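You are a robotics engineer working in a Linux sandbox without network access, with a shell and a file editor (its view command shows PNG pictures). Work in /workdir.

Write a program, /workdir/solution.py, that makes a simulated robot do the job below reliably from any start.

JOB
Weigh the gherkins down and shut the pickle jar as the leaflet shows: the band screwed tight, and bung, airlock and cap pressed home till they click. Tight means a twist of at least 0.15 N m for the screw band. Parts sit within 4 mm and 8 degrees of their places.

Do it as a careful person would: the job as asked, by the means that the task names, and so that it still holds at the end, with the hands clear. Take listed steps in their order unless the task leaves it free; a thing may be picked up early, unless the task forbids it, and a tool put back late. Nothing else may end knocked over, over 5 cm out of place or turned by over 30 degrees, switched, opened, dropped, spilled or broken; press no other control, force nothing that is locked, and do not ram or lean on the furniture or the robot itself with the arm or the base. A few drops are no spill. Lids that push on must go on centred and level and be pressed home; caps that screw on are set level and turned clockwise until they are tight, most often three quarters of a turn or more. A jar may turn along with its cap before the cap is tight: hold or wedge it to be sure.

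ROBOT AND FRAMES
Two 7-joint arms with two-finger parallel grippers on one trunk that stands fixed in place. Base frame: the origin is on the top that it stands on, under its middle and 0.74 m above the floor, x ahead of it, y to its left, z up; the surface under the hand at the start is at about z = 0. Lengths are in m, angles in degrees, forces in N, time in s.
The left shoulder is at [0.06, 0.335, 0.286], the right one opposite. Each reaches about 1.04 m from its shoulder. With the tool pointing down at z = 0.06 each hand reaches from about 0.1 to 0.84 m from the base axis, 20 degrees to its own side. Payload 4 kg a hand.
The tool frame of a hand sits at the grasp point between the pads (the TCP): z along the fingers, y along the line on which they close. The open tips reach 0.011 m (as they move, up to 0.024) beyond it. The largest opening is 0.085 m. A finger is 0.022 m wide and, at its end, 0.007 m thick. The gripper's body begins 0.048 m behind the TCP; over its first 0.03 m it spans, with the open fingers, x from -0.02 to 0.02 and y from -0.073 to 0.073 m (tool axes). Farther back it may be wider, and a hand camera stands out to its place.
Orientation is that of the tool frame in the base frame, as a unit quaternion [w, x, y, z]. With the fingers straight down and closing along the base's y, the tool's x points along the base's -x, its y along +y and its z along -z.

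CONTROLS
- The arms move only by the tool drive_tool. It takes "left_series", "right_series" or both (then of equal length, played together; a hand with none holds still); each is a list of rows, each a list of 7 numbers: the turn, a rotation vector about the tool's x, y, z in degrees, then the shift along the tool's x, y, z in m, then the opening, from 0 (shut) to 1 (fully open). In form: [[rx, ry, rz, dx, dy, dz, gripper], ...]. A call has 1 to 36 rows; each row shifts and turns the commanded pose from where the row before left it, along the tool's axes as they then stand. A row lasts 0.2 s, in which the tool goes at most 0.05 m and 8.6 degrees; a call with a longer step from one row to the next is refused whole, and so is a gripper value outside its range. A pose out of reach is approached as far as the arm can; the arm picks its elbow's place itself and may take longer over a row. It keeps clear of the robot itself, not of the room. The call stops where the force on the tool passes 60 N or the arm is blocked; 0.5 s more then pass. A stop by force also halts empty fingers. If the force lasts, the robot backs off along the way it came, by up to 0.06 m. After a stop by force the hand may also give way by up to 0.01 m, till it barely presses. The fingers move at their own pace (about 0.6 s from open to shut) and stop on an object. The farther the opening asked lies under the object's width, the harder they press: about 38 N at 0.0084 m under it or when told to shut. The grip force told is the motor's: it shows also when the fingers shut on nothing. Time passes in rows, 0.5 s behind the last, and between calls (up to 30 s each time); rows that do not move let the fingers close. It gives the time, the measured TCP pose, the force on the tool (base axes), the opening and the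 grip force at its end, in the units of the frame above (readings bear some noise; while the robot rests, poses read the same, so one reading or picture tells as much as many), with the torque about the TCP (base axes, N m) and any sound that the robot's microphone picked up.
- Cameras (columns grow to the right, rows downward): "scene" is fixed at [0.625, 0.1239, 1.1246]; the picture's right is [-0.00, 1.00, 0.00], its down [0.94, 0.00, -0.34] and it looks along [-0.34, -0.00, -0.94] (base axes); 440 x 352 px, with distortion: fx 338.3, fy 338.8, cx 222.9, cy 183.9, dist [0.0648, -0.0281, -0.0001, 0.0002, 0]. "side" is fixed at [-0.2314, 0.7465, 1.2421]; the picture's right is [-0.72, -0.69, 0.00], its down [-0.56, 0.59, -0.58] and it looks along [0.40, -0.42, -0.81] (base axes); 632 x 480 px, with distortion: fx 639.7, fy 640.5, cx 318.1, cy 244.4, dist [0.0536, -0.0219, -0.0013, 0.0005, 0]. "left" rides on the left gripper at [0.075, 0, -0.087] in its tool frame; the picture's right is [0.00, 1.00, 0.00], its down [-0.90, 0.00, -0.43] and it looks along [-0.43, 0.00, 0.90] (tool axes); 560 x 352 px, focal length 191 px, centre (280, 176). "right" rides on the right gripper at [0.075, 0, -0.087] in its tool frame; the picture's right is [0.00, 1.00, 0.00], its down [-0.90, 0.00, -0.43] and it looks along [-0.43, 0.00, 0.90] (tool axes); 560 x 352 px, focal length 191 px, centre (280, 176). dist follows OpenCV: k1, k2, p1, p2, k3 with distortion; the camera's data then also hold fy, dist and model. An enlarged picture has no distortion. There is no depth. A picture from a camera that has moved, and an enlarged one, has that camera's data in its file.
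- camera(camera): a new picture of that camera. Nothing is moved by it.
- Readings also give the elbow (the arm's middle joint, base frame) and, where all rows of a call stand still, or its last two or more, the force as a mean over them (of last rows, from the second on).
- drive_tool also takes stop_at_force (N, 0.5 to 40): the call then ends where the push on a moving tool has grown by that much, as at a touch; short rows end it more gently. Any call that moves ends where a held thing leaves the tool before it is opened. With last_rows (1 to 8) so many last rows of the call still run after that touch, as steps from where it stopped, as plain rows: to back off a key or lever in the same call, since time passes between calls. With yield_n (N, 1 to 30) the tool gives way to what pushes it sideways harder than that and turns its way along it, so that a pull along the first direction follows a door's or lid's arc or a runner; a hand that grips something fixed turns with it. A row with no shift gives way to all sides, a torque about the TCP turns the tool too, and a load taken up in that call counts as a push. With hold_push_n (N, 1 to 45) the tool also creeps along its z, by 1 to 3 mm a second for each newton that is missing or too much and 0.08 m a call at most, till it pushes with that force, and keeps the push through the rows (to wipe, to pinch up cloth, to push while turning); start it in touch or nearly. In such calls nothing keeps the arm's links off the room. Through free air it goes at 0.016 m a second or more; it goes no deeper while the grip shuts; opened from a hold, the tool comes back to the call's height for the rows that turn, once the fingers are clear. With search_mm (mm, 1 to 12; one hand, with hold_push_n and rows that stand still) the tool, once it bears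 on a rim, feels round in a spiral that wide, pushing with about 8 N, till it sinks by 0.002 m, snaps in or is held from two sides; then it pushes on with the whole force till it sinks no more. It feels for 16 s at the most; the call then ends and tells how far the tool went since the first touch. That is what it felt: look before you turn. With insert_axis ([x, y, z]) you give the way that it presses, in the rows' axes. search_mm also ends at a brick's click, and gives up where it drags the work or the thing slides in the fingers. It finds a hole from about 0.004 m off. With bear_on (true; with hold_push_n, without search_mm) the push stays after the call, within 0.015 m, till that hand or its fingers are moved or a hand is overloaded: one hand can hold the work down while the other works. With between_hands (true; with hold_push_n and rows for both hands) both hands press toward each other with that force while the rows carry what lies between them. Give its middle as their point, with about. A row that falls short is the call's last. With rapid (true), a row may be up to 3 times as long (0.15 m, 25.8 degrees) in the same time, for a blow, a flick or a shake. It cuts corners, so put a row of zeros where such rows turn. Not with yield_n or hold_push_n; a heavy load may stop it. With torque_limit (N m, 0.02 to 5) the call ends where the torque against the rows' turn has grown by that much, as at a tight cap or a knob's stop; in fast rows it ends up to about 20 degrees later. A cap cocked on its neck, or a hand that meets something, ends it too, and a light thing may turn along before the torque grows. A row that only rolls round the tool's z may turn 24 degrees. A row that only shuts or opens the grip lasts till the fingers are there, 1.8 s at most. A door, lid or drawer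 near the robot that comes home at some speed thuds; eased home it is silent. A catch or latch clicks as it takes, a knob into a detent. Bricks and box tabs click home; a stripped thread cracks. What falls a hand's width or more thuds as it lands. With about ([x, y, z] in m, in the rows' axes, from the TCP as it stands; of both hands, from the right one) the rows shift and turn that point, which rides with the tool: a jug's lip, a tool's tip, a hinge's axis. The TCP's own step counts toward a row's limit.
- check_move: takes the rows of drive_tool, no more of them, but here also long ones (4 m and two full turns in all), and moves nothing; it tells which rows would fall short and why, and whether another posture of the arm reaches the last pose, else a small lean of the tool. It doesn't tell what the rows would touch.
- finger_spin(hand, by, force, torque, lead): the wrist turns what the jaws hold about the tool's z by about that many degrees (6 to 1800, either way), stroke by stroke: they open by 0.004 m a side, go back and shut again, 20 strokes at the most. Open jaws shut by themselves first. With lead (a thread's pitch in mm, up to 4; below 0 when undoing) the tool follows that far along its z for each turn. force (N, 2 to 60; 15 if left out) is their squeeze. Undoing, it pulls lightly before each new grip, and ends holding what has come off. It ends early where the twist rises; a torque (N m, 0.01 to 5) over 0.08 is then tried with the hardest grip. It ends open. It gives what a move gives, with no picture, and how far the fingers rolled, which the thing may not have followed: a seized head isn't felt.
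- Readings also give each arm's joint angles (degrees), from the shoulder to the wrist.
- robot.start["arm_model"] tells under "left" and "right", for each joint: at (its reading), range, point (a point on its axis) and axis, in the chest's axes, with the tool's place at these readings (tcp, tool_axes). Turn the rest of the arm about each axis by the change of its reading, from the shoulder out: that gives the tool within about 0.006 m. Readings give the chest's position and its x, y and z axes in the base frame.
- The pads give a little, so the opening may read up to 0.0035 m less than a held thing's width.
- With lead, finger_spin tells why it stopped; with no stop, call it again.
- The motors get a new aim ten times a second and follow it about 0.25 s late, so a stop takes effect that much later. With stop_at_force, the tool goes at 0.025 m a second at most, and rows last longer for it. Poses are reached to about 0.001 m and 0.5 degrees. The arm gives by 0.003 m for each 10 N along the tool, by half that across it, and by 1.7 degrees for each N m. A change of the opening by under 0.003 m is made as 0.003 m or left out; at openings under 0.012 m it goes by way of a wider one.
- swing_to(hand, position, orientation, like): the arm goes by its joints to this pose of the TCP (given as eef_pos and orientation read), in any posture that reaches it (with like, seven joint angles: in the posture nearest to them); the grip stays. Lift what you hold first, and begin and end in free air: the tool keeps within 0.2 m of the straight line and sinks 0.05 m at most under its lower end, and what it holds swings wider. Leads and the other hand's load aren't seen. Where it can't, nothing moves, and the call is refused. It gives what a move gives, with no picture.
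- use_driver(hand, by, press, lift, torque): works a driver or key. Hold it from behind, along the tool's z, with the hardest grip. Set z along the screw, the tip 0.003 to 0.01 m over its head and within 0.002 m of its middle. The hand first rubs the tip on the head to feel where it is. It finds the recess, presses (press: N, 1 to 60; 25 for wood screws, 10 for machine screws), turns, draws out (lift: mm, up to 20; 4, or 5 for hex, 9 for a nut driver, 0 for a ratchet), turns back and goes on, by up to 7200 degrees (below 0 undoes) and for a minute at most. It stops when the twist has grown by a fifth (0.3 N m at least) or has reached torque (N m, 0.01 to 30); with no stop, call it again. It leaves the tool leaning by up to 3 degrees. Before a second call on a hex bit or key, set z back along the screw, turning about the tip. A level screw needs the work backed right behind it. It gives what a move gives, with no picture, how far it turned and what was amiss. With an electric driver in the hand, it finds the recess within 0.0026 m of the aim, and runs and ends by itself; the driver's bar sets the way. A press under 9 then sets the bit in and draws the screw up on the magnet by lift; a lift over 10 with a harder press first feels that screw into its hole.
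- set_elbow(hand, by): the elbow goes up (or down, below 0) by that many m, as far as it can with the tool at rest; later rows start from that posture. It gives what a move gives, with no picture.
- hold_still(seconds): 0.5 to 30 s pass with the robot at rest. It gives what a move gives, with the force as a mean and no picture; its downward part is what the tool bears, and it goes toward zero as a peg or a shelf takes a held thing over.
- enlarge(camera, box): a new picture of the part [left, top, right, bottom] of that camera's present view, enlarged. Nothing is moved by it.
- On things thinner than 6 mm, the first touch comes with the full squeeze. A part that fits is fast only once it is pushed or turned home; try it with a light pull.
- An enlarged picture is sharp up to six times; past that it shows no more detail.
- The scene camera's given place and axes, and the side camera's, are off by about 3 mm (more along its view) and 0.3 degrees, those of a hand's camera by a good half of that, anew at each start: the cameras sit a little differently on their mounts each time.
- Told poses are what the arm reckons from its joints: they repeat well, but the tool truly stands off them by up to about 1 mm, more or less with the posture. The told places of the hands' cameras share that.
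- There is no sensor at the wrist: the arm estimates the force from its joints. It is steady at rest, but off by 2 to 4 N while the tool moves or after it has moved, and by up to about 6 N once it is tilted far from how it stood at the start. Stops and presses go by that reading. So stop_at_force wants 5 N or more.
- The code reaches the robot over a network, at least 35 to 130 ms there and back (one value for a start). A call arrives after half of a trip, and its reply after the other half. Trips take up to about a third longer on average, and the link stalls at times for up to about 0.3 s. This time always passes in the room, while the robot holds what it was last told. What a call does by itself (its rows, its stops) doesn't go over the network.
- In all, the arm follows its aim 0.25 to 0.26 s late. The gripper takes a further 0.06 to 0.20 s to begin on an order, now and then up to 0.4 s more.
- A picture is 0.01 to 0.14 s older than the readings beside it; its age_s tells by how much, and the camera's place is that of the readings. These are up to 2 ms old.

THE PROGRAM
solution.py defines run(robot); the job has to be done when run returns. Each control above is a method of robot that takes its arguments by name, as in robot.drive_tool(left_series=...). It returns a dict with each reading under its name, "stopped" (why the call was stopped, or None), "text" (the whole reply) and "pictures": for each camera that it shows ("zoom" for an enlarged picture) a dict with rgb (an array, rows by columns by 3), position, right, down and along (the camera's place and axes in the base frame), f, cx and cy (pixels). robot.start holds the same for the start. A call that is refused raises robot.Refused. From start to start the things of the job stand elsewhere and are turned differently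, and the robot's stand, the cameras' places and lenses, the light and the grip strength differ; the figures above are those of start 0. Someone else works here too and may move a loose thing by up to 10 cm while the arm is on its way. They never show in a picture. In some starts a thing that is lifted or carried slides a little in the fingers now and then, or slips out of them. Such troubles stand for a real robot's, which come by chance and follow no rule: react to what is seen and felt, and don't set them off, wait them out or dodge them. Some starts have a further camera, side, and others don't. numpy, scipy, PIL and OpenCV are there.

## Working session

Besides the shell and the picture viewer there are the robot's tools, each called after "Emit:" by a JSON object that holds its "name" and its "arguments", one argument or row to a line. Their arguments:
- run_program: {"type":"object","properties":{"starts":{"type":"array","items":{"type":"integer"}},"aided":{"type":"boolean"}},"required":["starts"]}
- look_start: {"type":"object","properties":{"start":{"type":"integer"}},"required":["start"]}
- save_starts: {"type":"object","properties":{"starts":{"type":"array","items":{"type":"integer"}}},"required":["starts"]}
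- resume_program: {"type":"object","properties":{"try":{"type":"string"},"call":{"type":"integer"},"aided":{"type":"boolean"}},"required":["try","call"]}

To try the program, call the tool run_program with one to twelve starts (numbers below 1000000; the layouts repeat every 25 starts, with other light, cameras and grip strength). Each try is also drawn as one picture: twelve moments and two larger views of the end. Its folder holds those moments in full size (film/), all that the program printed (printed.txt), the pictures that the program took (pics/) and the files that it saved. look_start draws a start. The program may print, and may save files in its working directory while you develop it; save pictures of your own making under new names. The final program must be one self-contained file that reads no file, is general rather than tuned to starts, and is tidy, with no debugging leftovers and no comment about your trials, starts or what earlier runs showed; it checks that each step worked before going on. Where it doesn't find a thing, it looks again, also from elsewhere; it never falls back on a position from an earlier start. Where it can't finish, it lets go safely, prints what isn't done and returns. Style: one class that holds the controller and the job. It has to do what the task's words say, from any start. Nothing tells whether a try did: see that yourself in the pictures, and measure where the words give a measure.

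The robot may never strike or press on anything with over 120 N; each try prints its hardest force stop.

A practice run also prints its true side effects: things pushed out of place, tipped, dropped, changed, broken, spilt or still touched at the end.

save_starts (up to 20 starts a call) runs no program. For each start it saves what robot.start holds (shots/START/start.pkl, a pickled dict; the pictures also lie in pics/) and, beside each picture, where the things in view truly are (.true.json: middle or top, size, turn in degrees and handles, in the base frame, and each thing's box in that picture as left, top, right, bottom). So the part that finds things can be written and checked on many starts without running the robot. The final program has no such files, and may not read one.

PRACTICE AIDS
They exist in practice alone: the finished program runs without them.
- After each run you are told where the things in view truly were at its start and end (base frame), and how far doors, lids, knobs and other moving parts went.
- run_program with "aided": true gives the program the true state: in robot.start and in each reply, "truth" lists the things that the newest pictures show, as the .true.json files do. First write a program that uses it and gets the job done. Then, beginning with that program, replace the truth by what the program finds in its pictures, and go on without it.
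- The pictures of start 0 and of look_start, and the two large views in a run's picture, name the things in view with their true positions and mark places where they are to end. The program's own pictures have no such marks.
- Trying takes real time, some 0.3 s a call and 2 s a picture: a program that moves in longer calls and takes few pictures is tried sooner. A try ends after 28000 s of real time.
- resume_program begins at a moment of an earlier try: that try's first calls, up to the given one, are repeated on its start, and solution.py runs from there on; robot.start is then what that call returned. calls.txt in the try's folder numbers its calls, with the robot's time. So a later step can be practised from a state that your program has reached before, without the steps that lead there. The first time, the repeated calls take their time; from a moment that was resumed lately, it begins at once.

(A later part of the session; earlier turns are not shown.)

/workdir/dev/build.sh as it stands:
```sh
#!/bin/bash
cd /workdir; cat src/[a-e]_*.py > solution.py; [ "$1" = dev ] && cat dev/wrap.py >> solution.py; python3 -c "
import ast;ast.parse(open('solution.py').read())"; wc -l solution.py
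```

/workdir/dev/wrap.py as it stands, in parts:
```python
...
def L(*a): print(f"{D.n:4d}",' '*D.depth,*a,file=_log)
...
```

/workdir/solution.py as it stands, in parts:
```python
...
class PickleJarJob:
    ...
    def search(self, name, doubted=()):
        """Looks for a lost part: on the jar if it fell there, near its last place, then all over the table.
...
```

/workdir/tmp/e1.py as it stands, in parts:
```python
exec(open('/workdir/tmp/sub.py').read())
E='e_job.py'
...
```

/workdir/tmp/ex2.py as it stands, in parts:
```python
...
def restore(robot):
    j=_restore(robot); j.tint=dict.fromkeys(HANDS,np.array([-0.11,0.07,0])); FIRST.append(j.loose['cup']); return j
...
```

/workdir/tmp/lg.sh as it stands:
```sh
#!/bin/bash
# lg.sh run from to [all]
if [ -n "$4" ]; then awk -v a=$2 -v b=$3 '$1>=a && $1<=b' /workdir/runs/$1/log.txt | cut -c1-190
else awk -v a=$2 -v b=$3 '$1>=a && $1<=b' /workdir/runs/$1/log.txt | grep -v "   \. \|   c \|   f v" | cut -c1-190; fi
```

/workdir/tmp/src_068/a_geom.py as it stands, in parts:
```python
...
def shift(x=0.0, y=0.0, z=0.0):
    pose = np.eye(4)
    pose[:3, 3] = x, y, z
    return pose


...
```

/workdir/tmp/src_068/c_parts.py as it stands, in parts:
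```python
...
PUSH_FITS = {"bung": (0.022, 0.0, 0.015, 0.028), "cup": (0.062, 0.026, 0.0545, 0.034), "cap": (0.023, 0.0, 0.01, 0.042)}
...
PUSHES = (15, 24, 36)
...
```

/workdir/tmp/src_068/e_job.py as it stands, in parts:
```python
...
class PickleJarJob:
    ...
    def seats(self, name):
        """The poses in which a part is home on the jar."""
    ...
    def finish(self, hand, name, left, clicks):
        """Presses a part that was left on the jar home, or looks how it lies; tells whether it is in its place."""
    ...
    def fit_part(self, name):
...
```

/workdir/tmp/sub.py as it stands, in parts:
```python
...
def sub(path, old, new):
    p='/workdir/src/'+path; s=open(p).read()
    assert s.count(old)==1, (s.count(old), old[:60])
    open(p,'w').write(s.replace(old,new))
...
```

View /workdir/tmp/m.png

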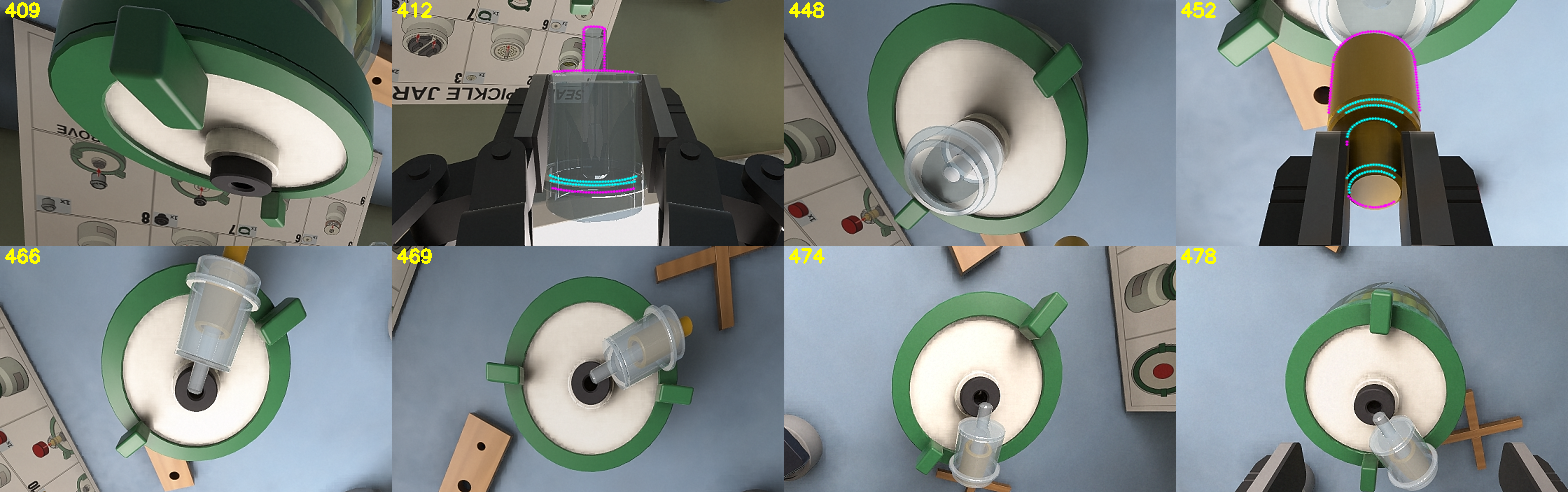

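```bash
cd /workdir; for r in runs/0{49,56,64,66,68}_start*; do echo -n "${r#runs/}: "; awk '/{ fit_part/{p=$4} /heard:/{s=$0; sub(/.*heard: /,"",s); sub(/\x27.*/,"",s); if(s!~/^thud/ || s~/snap|pop|click/) printf "%s=%s ",p,s} END{print ""}' $r/log.txt; done | sed 's/bung=snap cup=snap cap=snap $/OK/' | grep -v ": OK"; cat runs/0*/log.txt 2>/dev/null | grep -o "heard: [^']*" | sort | uniq -c; grep -n "clicks" src/e_job.py
```

```text
049_start50: 
049_start57: 
049_start59: bung=snap 
056_start63: 
064_start1: bung=snap cup=snap 
064_start10: 
064_start15: bung=snap 
064_start16: 
064_start17: bung=snap cup=snap 
064_start4: 
066_start79: 
068_start80: bung=snap bung=pop cup=snap 
      2 heard: pop
    266 heard: snap
     11 heard: thud
      5 heard: thud, thud
15:        self.clicks = 0
29:        self.clicks += sum(row.count("snap") + row.count("click") for row in heard)
782:    def press(self, hand, name, clicks):
785:        Tells whether it has clicked since this count of clicks, and is felt at its proper height.
807:                if on_top and (push == PUSHES[0] or self.clicks == clicks):
812:            if self.clicks > clicks or not on_top:
816:    def finish(self, hand, name, left, clicks):
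821:        if name in PUSH_FITS and self.press(hand, name, clicks):
829:            if (name in PUSH_FITS and self.clicks == clicks) or not self.sits(name, pose):
846:        return self.over_seat(name, fallen) and self.finish(hand, name, fallen, self.clicks)
850:        clicks = self.clicks
856:        return self.finish(hand, name, left, clicks)
```

```bash
cd /workdir; cat > tmp/ed.py <<'EOF'
exec(open('/workdir/tmp/sub.py').read())
sub('e_job.py','''        self.clicks = 0
''','''        self.clicks = 0      # how many push fits were heard to click home and not to pop out again
''')
sub('e_job.py','''row.count("snap") + row.count("click") for row''','''row.count("snap") + row.count("click") - row.count("pop") for row''')
sub('e_job.py','''    def press(self, hand, name, clicks):
''','''    def latched(self, name):
        """Whether a push fit and all those under it have clicked home."""
        return self.clicks > list(PUSH_FITS).index(name)

    def press(self, hand, name):
''')
sub('e_job.py','''Tells whether it has clicked since this count of clicks, and is felt''','''Tells whether it has clicked and is felt''')
sub('e_job.py','''(push == PUSHES[0] or self.clicks == clicks)''','''(push == PUSHES[0] or not self.latched(name))''')
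sub('e_job.py','''if self.clicks > clicks or not on_top:''','''if self.latched(name) or not on_top:''')
sub('e_job.py','''def finish(self, hand, name, left, clicks):''','''def finish(self, hand, name, left):''')
sub('e_job.py','''self.press(hand, name, clicks):''','''self.press(hand, name):''')
sub('e_job.py','''(name in PUSH_FITS and self.clicks == clicks)''','''(name in PUSH_FITS and not self.latched(name))''')
sub('e_job.py','''self.finish(hand, name, fallen, self.clicks)''','''self.finish(hand, name, fallen)''')
sub('e_job.py','''        clicks = self.clicks
''','')
sub('e_job.py','''self.finish(hand, name, left, clicks)''','''self.finish(hand, name, left)''')
EOF
python tmp/ed.py; grep -n "clicks\|latched" src/e_job.py; grep -l "heard: pop" runs/*/log.txt; tmp/sm.sh 068_start{91,92,93,94,100,101,102,104,105,107,111} | cut -c1-170; ls runs/068_start80/state*
```

```text
15:        self.clicks = 0      # how many push fits were heard to click home and not to pop out again
29:        self.clicks += sum(row.count("snap") + row.count("click") - row.count("pop") for row in heard)
782:    def latched(self, name):
784:        return self.clicks > list(PUSH_FITS).index(name)
811:                if on_top and (push == PUSHES[0] or not self.latched(name)):
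816:            if self.latched(name) or not on_top:
833:            if (name in PUSH_FITS and not self.latched(name)) or not self.sits(name, pose):
runs/043_start5/log.txt
runs/068_start80/log.txt
== 068_start91
43:grid 74:weight1 
  86    = close_on left -> False 
121:weight2 155:seal 189:lid 224:band (119.8,False) (220.8,False) (32.75,True) 363:bung 402:cup 444:float 477:cap 
 506      >> drive_tool ['the right tool went since the first touch: [0.0017, 0.0009, 0.0002]']
 521  END ['grid', 'weight 1', 'weight 2', 'seal', 'lid', 'band', 'bung', 'cup', 'float', 'cap'] t 783.3 cpu 53.127190302
== 068_start92
43:grid 76:weight1 110:weight2 142:seal 176:lid 211:band (120.1,False) (170.1,False) (81.34,True) 351:bung 
 363    = close_on left -> False 
403:cup 448:float 484:cap 
 524  END ['grid', 'weight 1', 'weight 2', 'seal', 'lid', 'band', 'bung', 'cup', 'float', 'cap'] t 775.5 cpu 46.8607049
== 068_start93
43:grid 76:weight1 
  89   = pick weight 1 -> False 
  89   { put_aside
  95   = put_aside -> None 
130:weight2 164:seal 198:lid 233:band (120.6,False) (220.6,False) (30.26,True) 373:bung 427:cup 467:float 503:cap 
 539  END ['grid', 'weight 1', 'weight 2', 'seal', 'lid', 'band', 'bung', 'cup', 'float', 'cap'] t 824.2 cpu 55.765916812
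== 068_start94
43:grid 77:weight1 
  91    = close_on right -> False 
138:weight2 171:seal 204:lid 236:band (120.2,False) (230.2,False) (23.2,True) 377:bung 432:cup 472:float 504:cap 
 546  END ['grid', 'weight 1', 'weight 2', 'seal', 'lid', 'band', 'bung', 'cup', 'float', 'cap'] t 832.3 cpu 60.736964597000004
== 068_start100
43:grid 74:weight1 108:weight2 142:seal 176:lid 207:band (119.4,False) (229.3,False) (29.78,True) 350:bung 388:cup 429:float 465:cap 
 506  END ['grid', 'weight 1', 'weight 2', 'seal', 'lid', 'band', 'bung', 'cup', 'float', 'cap'] t 752.9 cpu 52.623381467
== 068_start101
43:grid 76:weight1 110:weight2 144:seal 175:lid 208:band (120.2,False) (170.6,False) (80.54,True) 349:bung 390:cup 
 432      >> drive_tool ['stopped in row 2 (left hand): the held thing left the tool; the commanded pose is now the measured one']
433:float 468:cap 
 508  END ['grid', 'weight 1', 'weight 2', 'seal', 'lid', 'band', 'bung', 'cup', 'float', 'cap'] t 740.2 cpu 50.002314003
== 068_start102
43:grid 74:weight1 106:weight2 137:seal 169:lid 204:band (119.8,False) (219.5,False) (34.81,True) 343:bung 385:cup 
 425      >> drive_tool ['stopped in row 2 (right hand): the held thing left the tool; the commanded pose is now the measured one']
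426:float 462:cap 
 498  END ['grid', 'weight 1', 'weight 2', 'seal', 'lid', 'band', 'bung', 'cup', 'float', 'cap'] t 738.6 cpu 48.165051945
== 068_start104
43:grid 75:weight1 109:weight2 144:seal 177:lid 212:band 
 225   = pick band -> False 
 225   { put_aside
 230   = put_aside -> None 
(120.6,False) (220.1,False) (33.11,True) 373:bung 416:cup 
 456      >> drive_tool ['stopped in row 3 (right hand): the held thing left the tool; the commanded pose is now the measured one']
456:float 490:cap 
 530  END ['grid', 'weight 1', 'weight 2', 'seal', 'lid', 'band', 'bung', 'cup', 'float', 'cap'] t 819.6 cpu 95.963573832
== 068_start105
43:grid 75:weight1 109:weight2 142:seal 180:lid 210:band (120.9,False) (219.4,False) (40.94,True) 353:bung 408:cup 448:float 483:cap 
 522  END ['grid', 'weight 1', 'weight 2', 'seal', 'lid', 'band', 'bung', 'cup', 'float', 'cap'] t 752.9 cpu 46.824586458
== 068_start107
43:grid 76:weight1 110:weight2 143:seal 177:lid 212:band (119.6,False) (230,False) (27.54,True) 354:bung 395:cup 433:float 468:cap 
 508  END ['grid', 'weight 1', 'weight 2', 'seal', 'lid', 'band', 'bung', 'cup', 'float', 'cap'] t 754.0 cpu 48.190996352999996
== 068_start111
43:grid 77:weight1 108:weight2 137:seal 172:lid 204:band (119.8,False) (170.4,False) (85.23,True) 346:bung 386:cup 
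 425      >> drive_tool ['stopped in row 3 (left hand): the held thing left the tool; the commanded pose is now the measured one']
425:float 460:cap 
 502  END ['grid', 'weight 1', 'weight 2', 'seal', 'lid', 'band', 'bung', 'cup', 'float', 'cap'] t 732.5 cpu 46.855011921
runs/068_start80/state107.pkl
runs/068_start80/state137.pkl
runs/068_start80/state175.pkl
runs/068_start80/state208.pkl
runs/068_start80/state243.pkl
runs/068_start80/state352.pkl
runs/068_start80/state392.pkl
runs/068_start80/state43.pkl
runs/068_start80/state431.pkl
runs/068_start80/state76.pkl
```

```bash
cd /workdir; cat > tmp/x_pop.py <<'EOF'
def run(robot):
    job=restore(robot)
    def work():
        job.opening['left']=0.040
        d=shift(0.2917,-0.0374)[:2,3]-job.built['jar'][:2,3]
        job.built={k:shift(*d)@p for k,p in job.built.items()}
        if not job.finish('left','bung',job.seats('bung')[0]): job.fit_part('bung')
        job.done.append('bung')
        for name in ('cup','float','cap'):
            job.fit_part(name); job.done.append(name)
    job.work=work
    try: job.run()
    except Exception: traceback.print_exc(file=_log); print(traceback.format_exc()[-500:])
    L('END',job.done,'t',job.readings['t'],'cpu',time.process_time()-D.t0)
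EOF
dev/exp.sh runs/068_start80/state352.pkl tmp/x_pop.py; sed -n 381,384p runs/068_start80/calls.txt
```

```text
381 563.1 s drive_tool
382 564.3 s drive_tool
383 566.1 s drive_tool
384 567.1 s swing_to
```

Emit:
{"name": "resume_program", "arguments": {
  "try": "068_start80",
  "call": 383,
  "aided": false
}}

```text
start 80: the program ran to its end; ended at 837 s after 171 calls; force stops 0; side effects: none; picture: runs/069_start80/film.png
truly, at the start (base frame, m): pressing grid middle [0.223, 0.13, 0.018], turned 48.0 degrees; marble weight middle [0.494, 0.386, 0.016], turned -6.0 degrees; marble weight middle [0.338, 0.403, 0.016], turned -173.0 degrees; rubber seal middle [0.24, -0.406, 0.002], turned -155.0 degrees; jar lid middle [0.405, -0.195, 0.013], turned -90.0 degrees; airlock float middle [0.187, -0.078, 0.022], turned -69.0 degrees; screw band middle [0.443, -0.365, 0.023], turned -95.0 degrees; rubber bung middle [0.144, 0.314, 0.011], turned -76.0 degrees; airlock cup middle [0.496, 0.263, 0.018], turned -53.0 degrees; airlock cap middle [0.301, 0.303, 0.012], turned -51.0 degrees; pickle jar middle [0.29, -0.05, 0.088], turned -90.0 degrees; leaflet middle [0.614, -0.024, 0.133], turned -95.0 degrees; seal holder middle [0.235, -0.22, 0.006], turned -45.0 degrees; airlock holder middle [0.38, 0.12, 0.01], turned -90.0 degrees
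truly, at the end (base frame, m): pressing grid middle [0.293, -0.038, 0.144], turned 12.0 degrees; marble weight middle [0.29, -0.066, 0.146], turned -94.0 degrees; marble weight middle [0.294, -0.009, 0.146], turned 85.0 degrees; rubber seal middle [0.293, -0.038, 0.174], turned -123.0 degrees; jar lid middle [0.292, -0.038, 0.18], turned -67.0 degrees; airlock float middle [0.293, -0.037, 0.235], turned -9.0 degrees; screw band middle [0.292, -0.037, 0.181], turned -150.0 degrees; rubber bung middle [0.292, -0.038, 0.192], turned -150.0 degrees; airlock cup middle [0.292, -0.038, 0.217], turned -144.0 degrees; airlock cap middle [0.293, -0.038, 0.252], turned -52.0 degrees
The gherkins are weighed down and the jar is shut.
```

```bash
cd /workdir; tmp/lg.sh 069_start80 0 62 a | grep -v "   c \|   f v" | sed 's/  */ /g' | cut -c1-130 | head -90; grep heard runs/069_start80/log.txt
```

```text
 0 { press left bung
 1 . swing l (299.1,-28.0,297.9 y15 t141.3) F [-0.8 1.7 -0.2] w40.3/0 [-35 33 -1 76 -29 97 -48]
 2 . swing l (291.5,-36.8,251.1 y-45 t179.9) F [-0.2 -0.1 -0.7] w40.3/0 [-56 20 -1 93 0 67 -13]
 3 . drive l (291.7,-36.7,251.2 y-45 t179.9) F [-0.2 -0.2 -0.9] w0.0/22 Mz0.17
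 4 . drive l (291.9,-37.1,241.7 y-45 t179.9) F [0.3 0.5 0.2] w0.0/21 Mz0.20
 5 . drive l (292.4,-36.5,226.0 y-45 t179.9) F [ 0.4 -0.4 -0.1] w0.0/21 STOP Mz0.03
 6 . drive l (292.4,-36.6,226.0 y-45 t179.9) F [ 0.5 -1.4 -0.7] w0.0/21 STOP Mz0.10
 6 = feel left -> 0.003782 
 7 . drive l (292.4,-36.7,225.9 y-45 t179.8) F [-1.6 2.2 13.9] w0.0/21 Mz0.09
 8 . drive l (292.5,-36.8,225.9 y-45 t179.8) F [-3. 4.5 23.7] w0.0/21 Mz0.11
 9 . drive l (292.6,-37.1,226.0 y-45 t179.7) F [-4.9 7.7 36.8] w0.0/21 Mz0.13
 10 . drive l (292.3,-36.7,226.1 y-45 t179.9) F [-0.2 2. 8.6] w0.0/21 Mz0.08
 11 . drive l (292.4,-37.0,246.6 y-45 t179.6) F [ 0. -0.5 -1.1] w0.0/21 Mz-0.04
 12 . drive l (292.5,-37.0,246.4 y-45 t179.6) F [-0.1 -0.2 -1.1] w41.4/0 Mz-0.06
 13 . drive l (291.6,-37.4,248.6 y-45 t179.9) F [ 0.7 -0.6 -0.8] w41.4/0 Mz0.04
 14 . drive l (292.3,-35.7,218.4 y-45 t179.7) F [ 0.7 -1.4 0.2] w41.4/0 Mz-0.04
 14 = feel left -> 0.001179 
 15 >> drive_tool ['heard: snap']
 15 . drive l (292.2,-36.8,218.6 y-45 t179.7) F [-2.6 -0.2 0.6] w27.4/26 Mz-0.06
 15 = close_on left -> True 
 16 >> drive_tool ['heard: pop']
 16 . drive l (292.3,-36.7,218.8 y-75 t179.8) F [0. 0. 0.2] w26.6/25 Mz0.14
 17 . drive l (292.3,-36.7,218.8 y-75 t179.9) F [ 0.4 0. -0.6] w39.6/0 Mz0.15
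 18 . drive l (291.5,-36.5,251.2 y-45 t179.9) F [ 1.1 1.8 -0.8] w39.6/0 Mz-0.02
 19 . drive l (291.7,-36.4,251.1 y-45 t179.9) F [ 1.2 2. -1. ] w0.0/25 Mz0.00
 20 . drive l (292.1,-36.4,242.2 y-45 t179.9) F [ 0.5 -0.4 -0.6] w0.0/25 Mz0.04
 21 . drive l (292.2,-36.8,226.2 y-45 t179.9) F [-1.1 0.9 0.7] w0.0/25 STOP Mz0.06
 22 . drive l (292.2,-36.8,226.2 y-45 t179.8) F [-1.5 0.1 0.9] w0.0/24 STOP Mz0.12
 22 = feel left -> 0.003963 
 23 . drive l (292.3,-36.9,226.2 y-45 t179.8) F [-3.3 3.3 13.9] w0.0/21 Mz0.13
 24 . drive l (292.4,-37.1,226.1 y-45 t179.7) F [-5. 6.1 25.1] w0.0/21 Mz0.13
 25 . drive l (292.6,-37.5,226.3 y-45 t179.6) F [-6.1 7.9 37.4] w0.0/21 Mz0.14
 26 . drive l (292.4,-37.3,226.4 y-45 t179.7) F [-1.7 3.3 9.3] w0.0/21 Mz0.19
 27 . drive l (291.6,-36.5,246.3 y-45 t179.6) F [-0.3 -0.4 0.3] w0.0/25 Mz-0.02
 28 . drive l (291.7,-36.5,246.4 y-45 t179.6) F [-0.1 -0.4 0. ] w42.2/0 Mz-0.02
 29 . drive l (292.1,-37.2,249.0 y-45 t179.9) F [-0.9 1.4 -0.4] w42.2/0 Mz0.06
 30 . drive l (292.0,-36.9,218.0 y-45 t179.9) F [ 0.9 1.5 -1.3] w42.2/0 Mz0.22
 30 = feel left -> 0.0007289 
 31 . drive l (292.0,-36.8,217.9 y-45 t179.9) F [ 0.2 1.8 -1.6] w28.1/28 Mz0.20
 31 = close_on left -> True 
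 32 . drive l (292.7,-36.2,218.0 y-75 t179.9) F [ 1.2 0.8 -0.9] w28.1/28 Mz0.13
 33 . drive l (291.8,-36.9,218.3 y-75 t179.9) F [ 1.3 0.8 -0.3] w40.0/0 Mz0.15
 34 . drive l (292.5,-36.4,251.2 y-45 t179.9) F [ 0.9 0.2 -0.8] w40.0/0 Mz-0.01
 35 . drive l (292.4,-36.5,251.2 y-45 t179.9) F [ 1. 0.3 -0.7] w0.0/25 Mz-0.01
 36 . drive l (292.4,-36.7,241.9 y-45 t179.6) F [-1. -1.4 2.4] w0.0/25 Mz0.13
 37 . drive l (292.6,-37.0,226.2 y-45 t179.9) F [-1.3 0.9 1.4] w0.0/25 STOP Mz0.03
 38 . drive l (292.5,-36.9,226.2 y-45 t179.9) F [-1.5 0.1 2.3] w0.0/25 STOP Mz0.05
 38 = feel left -> 0.003986 
 39 . drive l (292.5,-37.0,226.2 y-45 t179.7) F [-3.6 3.2 15.3] w0.0/21 Mz0.05
 40 . drive l (292.6,-37.2,226.1 y-45 t179.7) F [-4.8 5.7 24.8] w0.0/21 Mz0.05
 41 . drive l (292.8,-37.4,226.1 y-45 t179.7) F [-6.2 8.2 35.8] w0.0/21 Mz0.05
 42 . drive l (292.6,-36.9,226.2 y-45 t179.8) F [-1.5 2.6 9. ] w0.0/21 Mz0.14
 43 . drive l (292.2,-36.8,247.5 y-45 t179.9) F [ 0.1 -0.7 -2.4] w0.0/25 Mz-0.04
 44 . drive l (292.4,-36.8,247.2 y-45 t180.0) F [ 0. -0.5 -2.3] w42.5/0 Mz-0.06
 45 . drive l (291.6,-36.7,249.2 y-45 t179.9) F [ 1. -0.9 -1.7] w42.5/0 Mz0.00
 46 . drive l (292.0,-36.5,218.4 y-45 t179.9) F [0.5 0.2 0.8] w42.5/0 Mz0.08
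 46 = feel left -> 0.0004479 
 47 . drive l (292.0,-36.5,218.3 y-45 t179.9) F [ 0.6 -0.1 0.7] w27.4/28 Mz0.09
 47 = close_on left -> True 
 48 >> drive_tool ['heard: snap']
 48 . drive l (291.9,-36.7,218.6 y-75 t179.5) F [ 3.9 3.6 -0.3] w25.9/30 Mz-0.19
 49 . drive l (292.0,-36.7,218.6 y-75 t179.7) F [ 2.6 1.4 -1.3] w40.0/0 Mz0.07
 50 . drive l (291.1,-36.7,251.5 y-45 t180.0) F [ 1.1 -2.3 -0.9] w40.0/0 Mz-0.08
 51 . drive l (291.1,-36.7,251.5 y-45 t179.9) F [ 1.3 -2.6 -0.9] w0.0/24 Mz-0.09
 52 . drive l (292.2,-36.4,241.4 y-45 t179.8) F [ 0.4 -0.4 -0.4] w0.0/24 Mz0.15
 53 . drive l (292.2,-36.8,226.4 y-45 t179.9) F [ 1.4 -0.4 -0.2] w0.0/24 STOP Mz0.19
 54 . drive l (292.3,-36.8,226.4 y-45 t179.9) F [ 1.7 -0.3 0.1] w0.0/24 STOP Mz0.23
 54 = feel left -> 0.004168 
 55 . drive l (292.2,-36.8,226.3 y-45 t179.8) F [-0.3 3.2 14.9] w0.0/21 Mz0.18
 56 . drive l (292.2,-36.8,226.4 y-45 t179.9) F [-0.2 2. 5.8] w0.0/21 Mz0.23
 57 . drive l (292.2,-37.3,249.0 y-45 t179.9) F [ 1.6 -1. -2.7] w0.0/23 Mz0.08
 57 = press left bung -> True 
 57 { fit_part cup
 57 { pick cup
 57 = plan cup -> (7.577,left,18) 
 58 . drive l (292.2,-37.3,249.1 y-45 t179.9) F [ 1.6 -1.1 -2.6] w85.1/0 Mz0.08
 59 . swing l (375.1,107.2,309.3 y-45 t179.9) F [ 1.1 -1.8 0.4] w85.1/0 [-33 11 -2 94 0 75 10]
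 60 . swing l (513.0,307.4,96.4 y-110 t150.6) F [-1.2 -1.2 -0.9] w85.1/0 [ 12 44 2 90 -28 66 140]
 62 = measure left cup -> True (486.5,234.8,14.9 y74 t84.3)
 62 = plan cup -> (7.126,left,18) 
  15      >> drive_tool ['heard: snap']
  16     >> drive_tool ['heard: pop']
  48     >> drive_tool ['heard: snap']
  95      >> drive_tool ['heard: snap']
 161     >> drive_tool ['heard: snap']
```

```bash
cd /workdir; cat src/a_geom.py src/b_mesh.py; sed -n 20,66p src/d_vision.py
```

```text
"""Weighs the gherkins down and shuts the pickle jar, as its leaflet shows.

Lengths are in metres unless a name or a note says millimetres, angles are in
degrees, and poses are 4 x 4 matrices in the robot's base frame.
"""
import heapq
from collections import deque
from contextlib import suppress
from functools import partial, reduce
from itertools import product
from operator import itemgetter
from types import SimpleNamespace

import cv2
import numpy as np
from scipy.spatial import cKDTree
from scipy.spatial.transform import Rotation

MM = 0.001
HANDS = ("left", "right")
OTHER = {"left": "right", "right": "left"}


# ---------------------------------------------------------------- geometry

def rot(axis, degrees):
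    """Turn about axis 0, 1 or 2; an array of angles gives an array of poses."""
    angle = np.radians(np.asarray(degrees, float))
    pose = np.broadcast_to(np.eye(4), angle.shape + (4, 4)).copy()
    i, j = (axis + 1) % 3, (axis + 2) % 3
    pose[..., i, i] = pose[..., j, j] = np.cos(angle)
    pose[..., j, i] = np.sin(angle)
    pose[..., i, j] = -np.sin(angle)
    return pose


def shift(x=0.0, y=0.0, z=0.0):
    pose = np.eye(4)
    pose[:3, 3] = x, y, z
    return pose


def swivel(point, degrees):
    """Turn about the upright through a point."""
    return shift(*point) @ rot(2, degrees) @ shift(*-point)


def screw(step):
    """Pose from a shift and a rotation vector in degrees."""
    pose = shift(*step[:3])
    pose[:3, :3] = cv2.Rodrigues(np.radians(np.asarray(step[3:], float)))[0]
    return pose


def between(a, b):
    """Shift and rotation vector that lead from pose a to pose b, in a's axes."""
    step = np.linalg.inv(a) @ b
    turn = Rotation.from_matrix(step[:3, :3]).as_rotvec(degrees=True)
    return np.r_[step[:3, 3], turn]


def line(a, b, pace=0.04, turn=7.0):
    """Evenly spaced poses on the straight way from a to b, without a."""
    step = between(a, b)
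    count = int(max(np.linalg.norm(step[:3]) / pace, np.linalg.norm(step[3:]) / turn)) + 1
    return [a @ screw(step * (i + 1) / count) for i in range(count)]


def apply(pose, points):
    return np.asarray(points) @ pose[:3, :3].T + pose[:3, 3]


def wrap(degrees, period=360.0):
    return (degrees + period / 2) % period - period / 2


def heading(vector):
    return np.degrees(np.arctan2(vector[1], vector[0]))


def lean(pose):
    """Angle between a pose's z axis and straight up."""
    return np.degrees(np.arccos(np.clip(pose[2, 2], -1, 1)))


def spins(count=24):
    return rot(2, np.arange(count) * 360 / count)


def circle(pose, radius, count=24):
    return (pose @ spins(count) @ [radius, 0, 0, 1])[:, :3]


def apart(a, b):
    """Distance between two poses, seen from above."""
    return float(np.hypot(*(a[:2, 3] - b[:2, 3])))


# ---------------------------------------------------------------- the robot

SHOULDER = {"left": np.array([0.06, 0.335, 0.286]), "right": np.array([0.06, -0.335, 0.286])}
JOINT_SIGNS = {"left": np.array([-1, 1, 1, 1, 1, 1, 1]), "right": np.array([1, 1, -1, 1, -1, 1, -1])}
UPPER_ARM, FOREARM, HAND_LENGTH = 0.4208, 0.3143, 0.3095
JOINT_LOW = np.array([-150, -60, -90, 20, -140, 12, -168])
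JOINT_HIGH = np.array([150, 110, 90, 142, 140, 113, 168])
PARKED = np.array([0.0, -30, 0, 90, 0, 100, 0])
FULL_OPENING = 0.085
GRASP_ROOM = 0.014
TOOL_DOWN = rot(1, 180)
CAMERA_MOUNT = shift(0.075, 0, -0.0877) @ rot(1, -25.5) @ rot(2, 90)
HAND_LENS = np.array([[191.2, 0, 280], [0, 191.2, 176], [0, 0, 1]])
HAND_PICTURE = (560, 352)


def arm_frames(hand, joints):
    """Elbow, wrist and tool poses for joint angles that all count about +z or +y."""
    q = np.moveaxis(np.asarray(joints, float), -1, 0)
    elbow = shift(*SHOULDER[hand]) @ rot(2, q[0]) @ rot(1, q[1]) @ rot(2, q[2]) @ shift(z=UPPER_ARM)
    wrist = elbow @ rot(1, q[3]) @ rot(2, q[4]) @ shift(z=FOREARM)
    return elbow, wrist, wrist @ rot(1, q[5]) @ rot(2, q[6] + 180) @ shift(z=HAND_LENGTH)


def arm_joints(hand, tool):
    """Joint angles that put the tool at these poses with the elbow straight up."""
    tool = np.asarray(tool)
    x, y, z = np.moveaxis(tool[..., :3, 3] - HAND_LENGTH * tool[..., :3, 2] - SHOULDER[hand], -1, 0)
    cosine = (x * x + y * y + z * z - UPPER_ARM ** 2 - FOREARM ** 2) / (2 * UPPER_ARM * FOREARM)
    bend = np.arccos(np.clip(cosine, -1, 1))
    rise = np.arctan2(np.hypot(x, y), z) - np.arctan2(FOREARM * np.sin(bend), UPPER_ARM + FOREARM * np.cos(bend))
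    swing = np.arctan2(y, x)
    rest = rot(1, -np.degrees(rise + bend)) @ rot(2, -np.degrees(swing)) @ tool
    return np.degrees(np.stack([
        swing, rise, 0 * rise, bend, np.arctan2(rest[..., 1, 2], rest[..., 0, 2]),
        np.arccos(np.clip(rest[..., 2, 2], -1, 1)), np.arctan2(-rest[..., 2, 1], rest[..., 2, 0])], -1))


def joint_room(joints):
    """Degrees left to the nearest limit; below zero the pose is out of reach."""
    return np.minimum(joints - JOINT_LOW, JOINT_HIGH - joints).min(-1)


def strain(hand, tool):
    """How awkward these tool poses are for an arm; endless where they are out of reach."""
    joints = arm_joints(hand, tool)
    room = joint_room(joints)
    across = np.maximum(-np.sign(SHOULDER[hand][1]) * tool[..., 1, 3], 0)
    awkward = 0.4 * np.maximum(20 - room, 0) + 0.03 * np.abs(joints[..., 4]) + 0.01 * np.abs(joints[..., 6])
    return np.where(room > 0, awkward + 0.05 * np.maximum(60 - joints[..., 3], 0) + 40 * across, np.inf)


def detours(hand, joints):
    """Postures near a given one that take the hand up, back or aside, out of the way of things."""
    tool = arm_frames(hand, joints)[2]
    tools = [shift(z=up) @ tool for up in (0.03, 0.07, 0.14, 0.24)] + [tool @ shift(z=-back) for back in (0.06, 0.14)]
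    tools += [shift(*place) @ tool for aside, up in ((0.05, 0.05), (0.16, 0.06), (0.1, 0.2))
              for place in circle(shift(z=up), aside, 6)]
    folded = [joints + part * (PARKED - joints) * [0, 1, 1, 1, 1, 1, 0] for part in (0.3, 0.6, 1.0)]
    return [posture for posture in [*arm_joints(hand, np.array(tools)), *folded] if joint_room(posture) > -3]


def tip_reach(opening):
    """How far the finger tips stand out beyond the TCP at this opening."""
    return 0.011 + np.sqrt(0.05715 ** 2 - (opening / 2 - 0.0049) ** 2) - 0.0437


def tip_height(tools, width):
    """How high the finger tips stay while they shut on a thing of this width."""
    half = (width + GRASP_ROOM) / 2 + 0.007
    return (tools[:, 2, 3] + tools[:, 2, 2] * (tip_reach(width) - 0.0043) - 0.0043
            - 0.0066 * np.abs(tools[:, 2, 0]) - half * np.abs(tools[:, 2, 1]))


def hand_balls(opening):
    """Balls (x, y, z, radius) that cover the hand, in the tool frame; the pads come first."""
    tip, half = tip_reach(opening), opening / 2
    balls = [(x, side * (half + 0.0035), tip - back, 0.0055)
             for side in (-1, 1) for x in (-0.006, 0.006) for back in (0.0055, 0.016, 0.027)]
    for side in (-1, 1):
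        balls += [(0, side * (half + 0.006), tip - 0.044, 0.016),
                  (0, side * (half * 0.8 + 0.02), tip - 0.066, 0.022),
                  (0, side * (half * 0.2 + 0.044), -0.07, 0.023),
                  (0.05, side * 0.025, -0.165, 0.034)]
    balls += [(0.075, 0, -0.1, 0.032)]
    balls += [(0, 0, -back, 0.048) for back in (0.1, 0.14, 0.18, 0.22, 0.26, 0.31)]
    return np.array(balls)


PAD_BALLS = 12


def arm_balls(hand, joints, carried):
    """Balls that cover the arm in each posture: those given in the tool frame, then the links."""
    elbow, wrist, tool = arm_frames(hand, np.atleast_2d(joints))
    elbow, wrist = elbow[:, None, :3, 3], wrist[:, None, :3, 3]
    along = np.linspace(0.2, 1, 5)[:, None]
    centres = np.concatenate([carried[:, :3] @ tool[:, :3, :3].transpose(0, 2, 1) + tool[:, None, :3, 3],
                              wrist + along * (elbow - wrist),
                              SHOULDER[hand] + along * (elbow - SHOULDER[hand])], 1)
    return centres, np.r_[carried[:, 3], np.full(10, 0.058)]


# ---------------------------------------------------------------- shapes
# A skin is a stack of rings of points, given in millimetres, from below upward.

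def bevelled(outline, bevel):
    """An open outline with its left-hand corners cut off."""
    outline = np.array(outline, float)
    points = [outline[0]]
    for before, corner, after in zip(outline, outline[1:], outline[2:]):
        a, b = (side / np.linalg.norm(side) for side in (corner - before, after - corner))
        sharp = bevel and a[0] * b[1] - a[1] * b[0] > 0.9
        points += [corner - bevel * a, corner + bevel * b] if sharp else [corner]
    return points + [outline[-1]]


def lathe(profile, bevel=0.0):
    """Skin swept by a profile of (radius, height) points."""
    angle = np.arange(48) * np.pi / 24
    return MM * np.array([np.c_[r * np.cos(angle), r * np.sin(angle), np.full(48, z)]
                          for r, z in bevelled(profile, bevel)])


def prism(outline, bottom, top, bevel=0.0):
    """Upright skin over a convex outline that runs anticlockwise."""
    outline = np.array(outline, float)
    side = np.roll(outline, -1, 0) - outline
    normal = side[:, ::-1] * [1, -1] / np.linalg.norm(side, axis=1, keepdims=True)
    previous = np.roll(normal, 1, 0)
    inner = outline - bevel * (normal + previous) / (1 + (normal * previous).sum(1, keepdims=True))
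    middle = np.broadcast_to(outline.mean(0), outline.shape)
    flanks = [(outline, bottom + bevel), (outline, top - bevel)] if bevel else []
    rings = [(middle, bottom), (inner, bottom), *flanks, (inner, top), (middle, top)]
    return MM * np.array([np.c_[ring, np.full(len(ring), z)] for ring, z in rings])


def block(x0, x1, y0, y1, bottom, top, bevel=0.0):
    corners = [(x0, 0.5 * (y0 + y1)), (x0, y0), (x1, y0), (x1, y1), (x0, y1), (x0, 0.5 * (y0 + y1))]
    return prism(bevelled(corners, bevel * 0.99)[1:-1], bottom, top, bevel)


def half_lathe(profile, cut):
    """What lies beyond x = cut of a solid with this profile of (radius, height) points."""
    rings = []
    for radius, z in profile:
        angle = np.linspace(-1, 1, 21) * np.arccos(cut / radius)
        rings.append(np.c_[radius * np.cos(angle), radius * np.sin(angle), np.full(21, z)])
    bottom, top = (np.broadcast_to(ring.mean(0), ring.shape) for ring in (rings[0], rings[-1]))
    return MM * np.array([bottom, *rings, top])


def mesh(*skins, glass=False):
    """Corners, faces and edges of skins; every edge knows the two faces that meet in it."""
    faces, edges, corner_count, face_count = [], [], 0, 0
    for skin in skins:
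        rings, sides = skin.shape[:2]
        here = corner_count + np.arange(rings * sides).reshape(rings, sides)
        beside = np.roll(here, -1, 1)
        face = face_count + np.arange((rings - 1) * sides).reshape(rings - 1, sides)
        faces.append(np.stack([here[:-1], beside[:-1], beside[1:], here[1:]], -1).reshape(-1, 4))
        edges.append(np.stack([here[1:-1], beside[1:-1], face[:-1], face[1:]], -1).reshape(-1, 4))
        edges.append(np.stack([here[:-1], here[1:], face, np.roll(face, 1, 1)], -1).reshape(-1, 4))
        corner_count += here.size
        face_count += face.size
    corners = np.concatenate([skin.reshape(-1, 3) for skin in skins])
    faces, edges = np.concatenate(faces), np.concatenate(edges)
    quads = corners[faces]
    normals = np.cross(quads[:, 2] - quads[:, 0], quads[:, 3] - quads[:, 1])
    normals /= np.linalg.norm(normals, axis=1, keepdims=True) + 1e-15
    crease = (normals[edges[:, 2]] * normals[edges[:, 3]]).sum(1) < 0.85
    return SimpleNamespace(corners=corners, quads=quads, normals=normals, edges=edges, crease=crease, glass=glass)


def cloud(shape, spacing=0.007):
    """Points spread over the surface of a shape."""
    points = []
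    for a, b, c, d in shape.quads:
        u, v = (np.linspace(0, 1, int(length / spacing) + 2)
                for length in (max(np.linalg.norm(b - a), np.linalg.norm(c - d)), np.linalg.norm(d - a)))
        u, v = u[:, None, None], v[:, None]
        points.append(((a + u * (b - a)) * (1 - v) + (d + u * (c - d)) * v).reshape(-1, 3))
    points = np.concatenate(points)
    return points[np.unique(np.round(points / spacing), axis=0, return_index=True)[1]]

def project(view, points):
    seen = apply(np.linalg.inv(view.pose), points) @ view.lens.T
    return seen[..., :2] / np.maximum(seen[..., 2:], 0.001)


def paint(size, polygons):
    mask = np.zeros(size[::-1], np.float32)
    for polygon in np.round(16 * np.clip(polygons, -20000, 20000)).astype(np.int32):
        cv2.fillConvexPoly(mask, polygon, 1.0, shift=4)
    return mask


def cover(view, model):
    """Mask of the pixels that a model takes up."""
    quads = np.concatenate([apply(pose, shape.quads) for shape, pose in model] + [np.zeros((0, 4, 3))])
    ahead = (apply(np.linalg.inv(view.pose), quads)[..., 2] > 0.01).all(1)
    return paint(view.size, project(view, quads[ahead]))


def without(view, model, margin=3):
    """The same view with a model's pixels left out."""
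    blocked = cv2.dilate(cover(view, model), np.ones((2 * margin + 1,) * 2))
    return SimpleNamespace(**{**vars(view), "clear": view.clear * (1 - blocked)})


def table_tint(view):
    """The log colour ratios that a view gives to the table in front of the robot."""
    patch = paint(view.size, [project(view, circle(shift(x=0.3), 0.25))]) * view.clear > 0.5
    return np.median(view.colour[patch], 0) * [1, 1, 0]


def untinted(view, tint):
    """The same view with its colours told from the table's, which takes out the cast of the light and the camera."""
    return SimpleNamespace(**{**vars(view), "colour": (view.colour - tint).astype(np.float32)})


def heightened(view):
    """The same view with enough contrast to show clear plastic."""
    warmth = cv2.GaussianBlur(view.colour[..., 0] - view.colour[..., 1], (0, 0), 0.8)
    return SimpleNamespace(**{**vars(view), "tone": np.dstack([2.5 * view.tone, 900 * warmth])})


def sample(image, pixels):
    """Values of an image at rows of points; zero outside it."""
    return cv2.remap(image, np.clip(pixels, -9, 9999).astype(np.float32), None, cv2.INTER_LINEAR)
```

```bash
cd /workdir; dev/build.sh; python - <<'EOF'
import ast,re,collections
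src=open('/workdir/solution.py').read(); t=ast.parse(src)
loads=collections.Counter(n.id for n in ast.walk(t) if isinstance(n,ast.Name) and isinstance(n.ctx,ast.Load))
attrs=collections.Counter(n.attr for n in ast.walk(t) if isinstance(n,ast.Attribute) and isinstance(n.ctx,ast.Load))
for n in t.body:
    names=[]
    if isinstance(n,(ast.FunctionDef,ast.ClassDef)): names=[n.name]
    if isinstance(n,ast.Assign): names=[x.id for tt in n.targets for x in ast.walk(tt) if isinstance(x,ast.Name)]
    if isinstance(n,(ast.Import,ast.ImportFrom)): names=[(a.asname or a.name) for a in n.names]
    for k in names:
        if not loads[k]: print('unused',k)
    if isinstance(n,ast.ClassDef):
        for f in n.body:
            if isinstance(f,ast.FunctionDef) and not attrs[f.name] and f.name!='__init__': print('unused method',f.name)
import builtins
for f in ast.walk(t):
    if isinstance(f,ast.FunctionDef):
        st={x.id for x in ast.walk(f) if isinstance(x,ast.Name) and isinstance(x.ctx,ast.Store)}|{a.arg for a in f.args.args}
        ld={x.id for x in ast.walk(f) if isinstance(x,ast.Name) and isinstance(x.ctx,ast.Load)}
        if st-ld-{'_','self'}: print(f.name,'unused local',st-ld-{'_','self'})
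defined=set(dir(builtins))|{x.id for x in ast.walk(t) if isinstance(x,ast.Name) and isinstance(x.ctx,ast.Store)}|{x.arg for x in ast.walk(t) if isinstance(x,ast.arg)}|{x.name for x in ast.walk(t) if isinstance(x,(ast.FunctionDef,ast.ClassDef,ast.ExceptHandler))}|{(a.asname or a.name) for x in ast.walk(t) if isinstance(x,(ast.Import,ast.ImportFrom)) for a in x.names}
print('undefined',set(loads)-defined)
print([l for l in src.split('\n') if re.search(r'truth|open\(|pickle\.|print\(|TODO|debug',l)])
EOF
awk 'length>120' solution.py
```

```text
1853 solution.py
unused run
undefined set()
['                print("Stopped:", trouble)', '        print("Not done: " + ", ".join(left) if left else "The gherkins are weighed down and the jar is shut.")']
```

```bash
cd /workdir && wc -l solution.py && cat src/[a-e]_*.py | diff - solution.py | head; python -c "import ast;ast.parse(open('solution.py').read())"; grep -n "open(\|truth\|pickle\.\|import " solution.py | head -20
```

```text
1853 solution.py
6:import heapq
7:from collections import deque
8:from contextlib import suppress
9:from functools import partial, reduce
10:from itertools import product
11:from operator import itemgetter
12:from types import SimpleNamespace
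14:import cv2
15:import numpy as np
16:from scipy.spatial import cKDTree
17:from scipy.spatial.transform import Rotation
```

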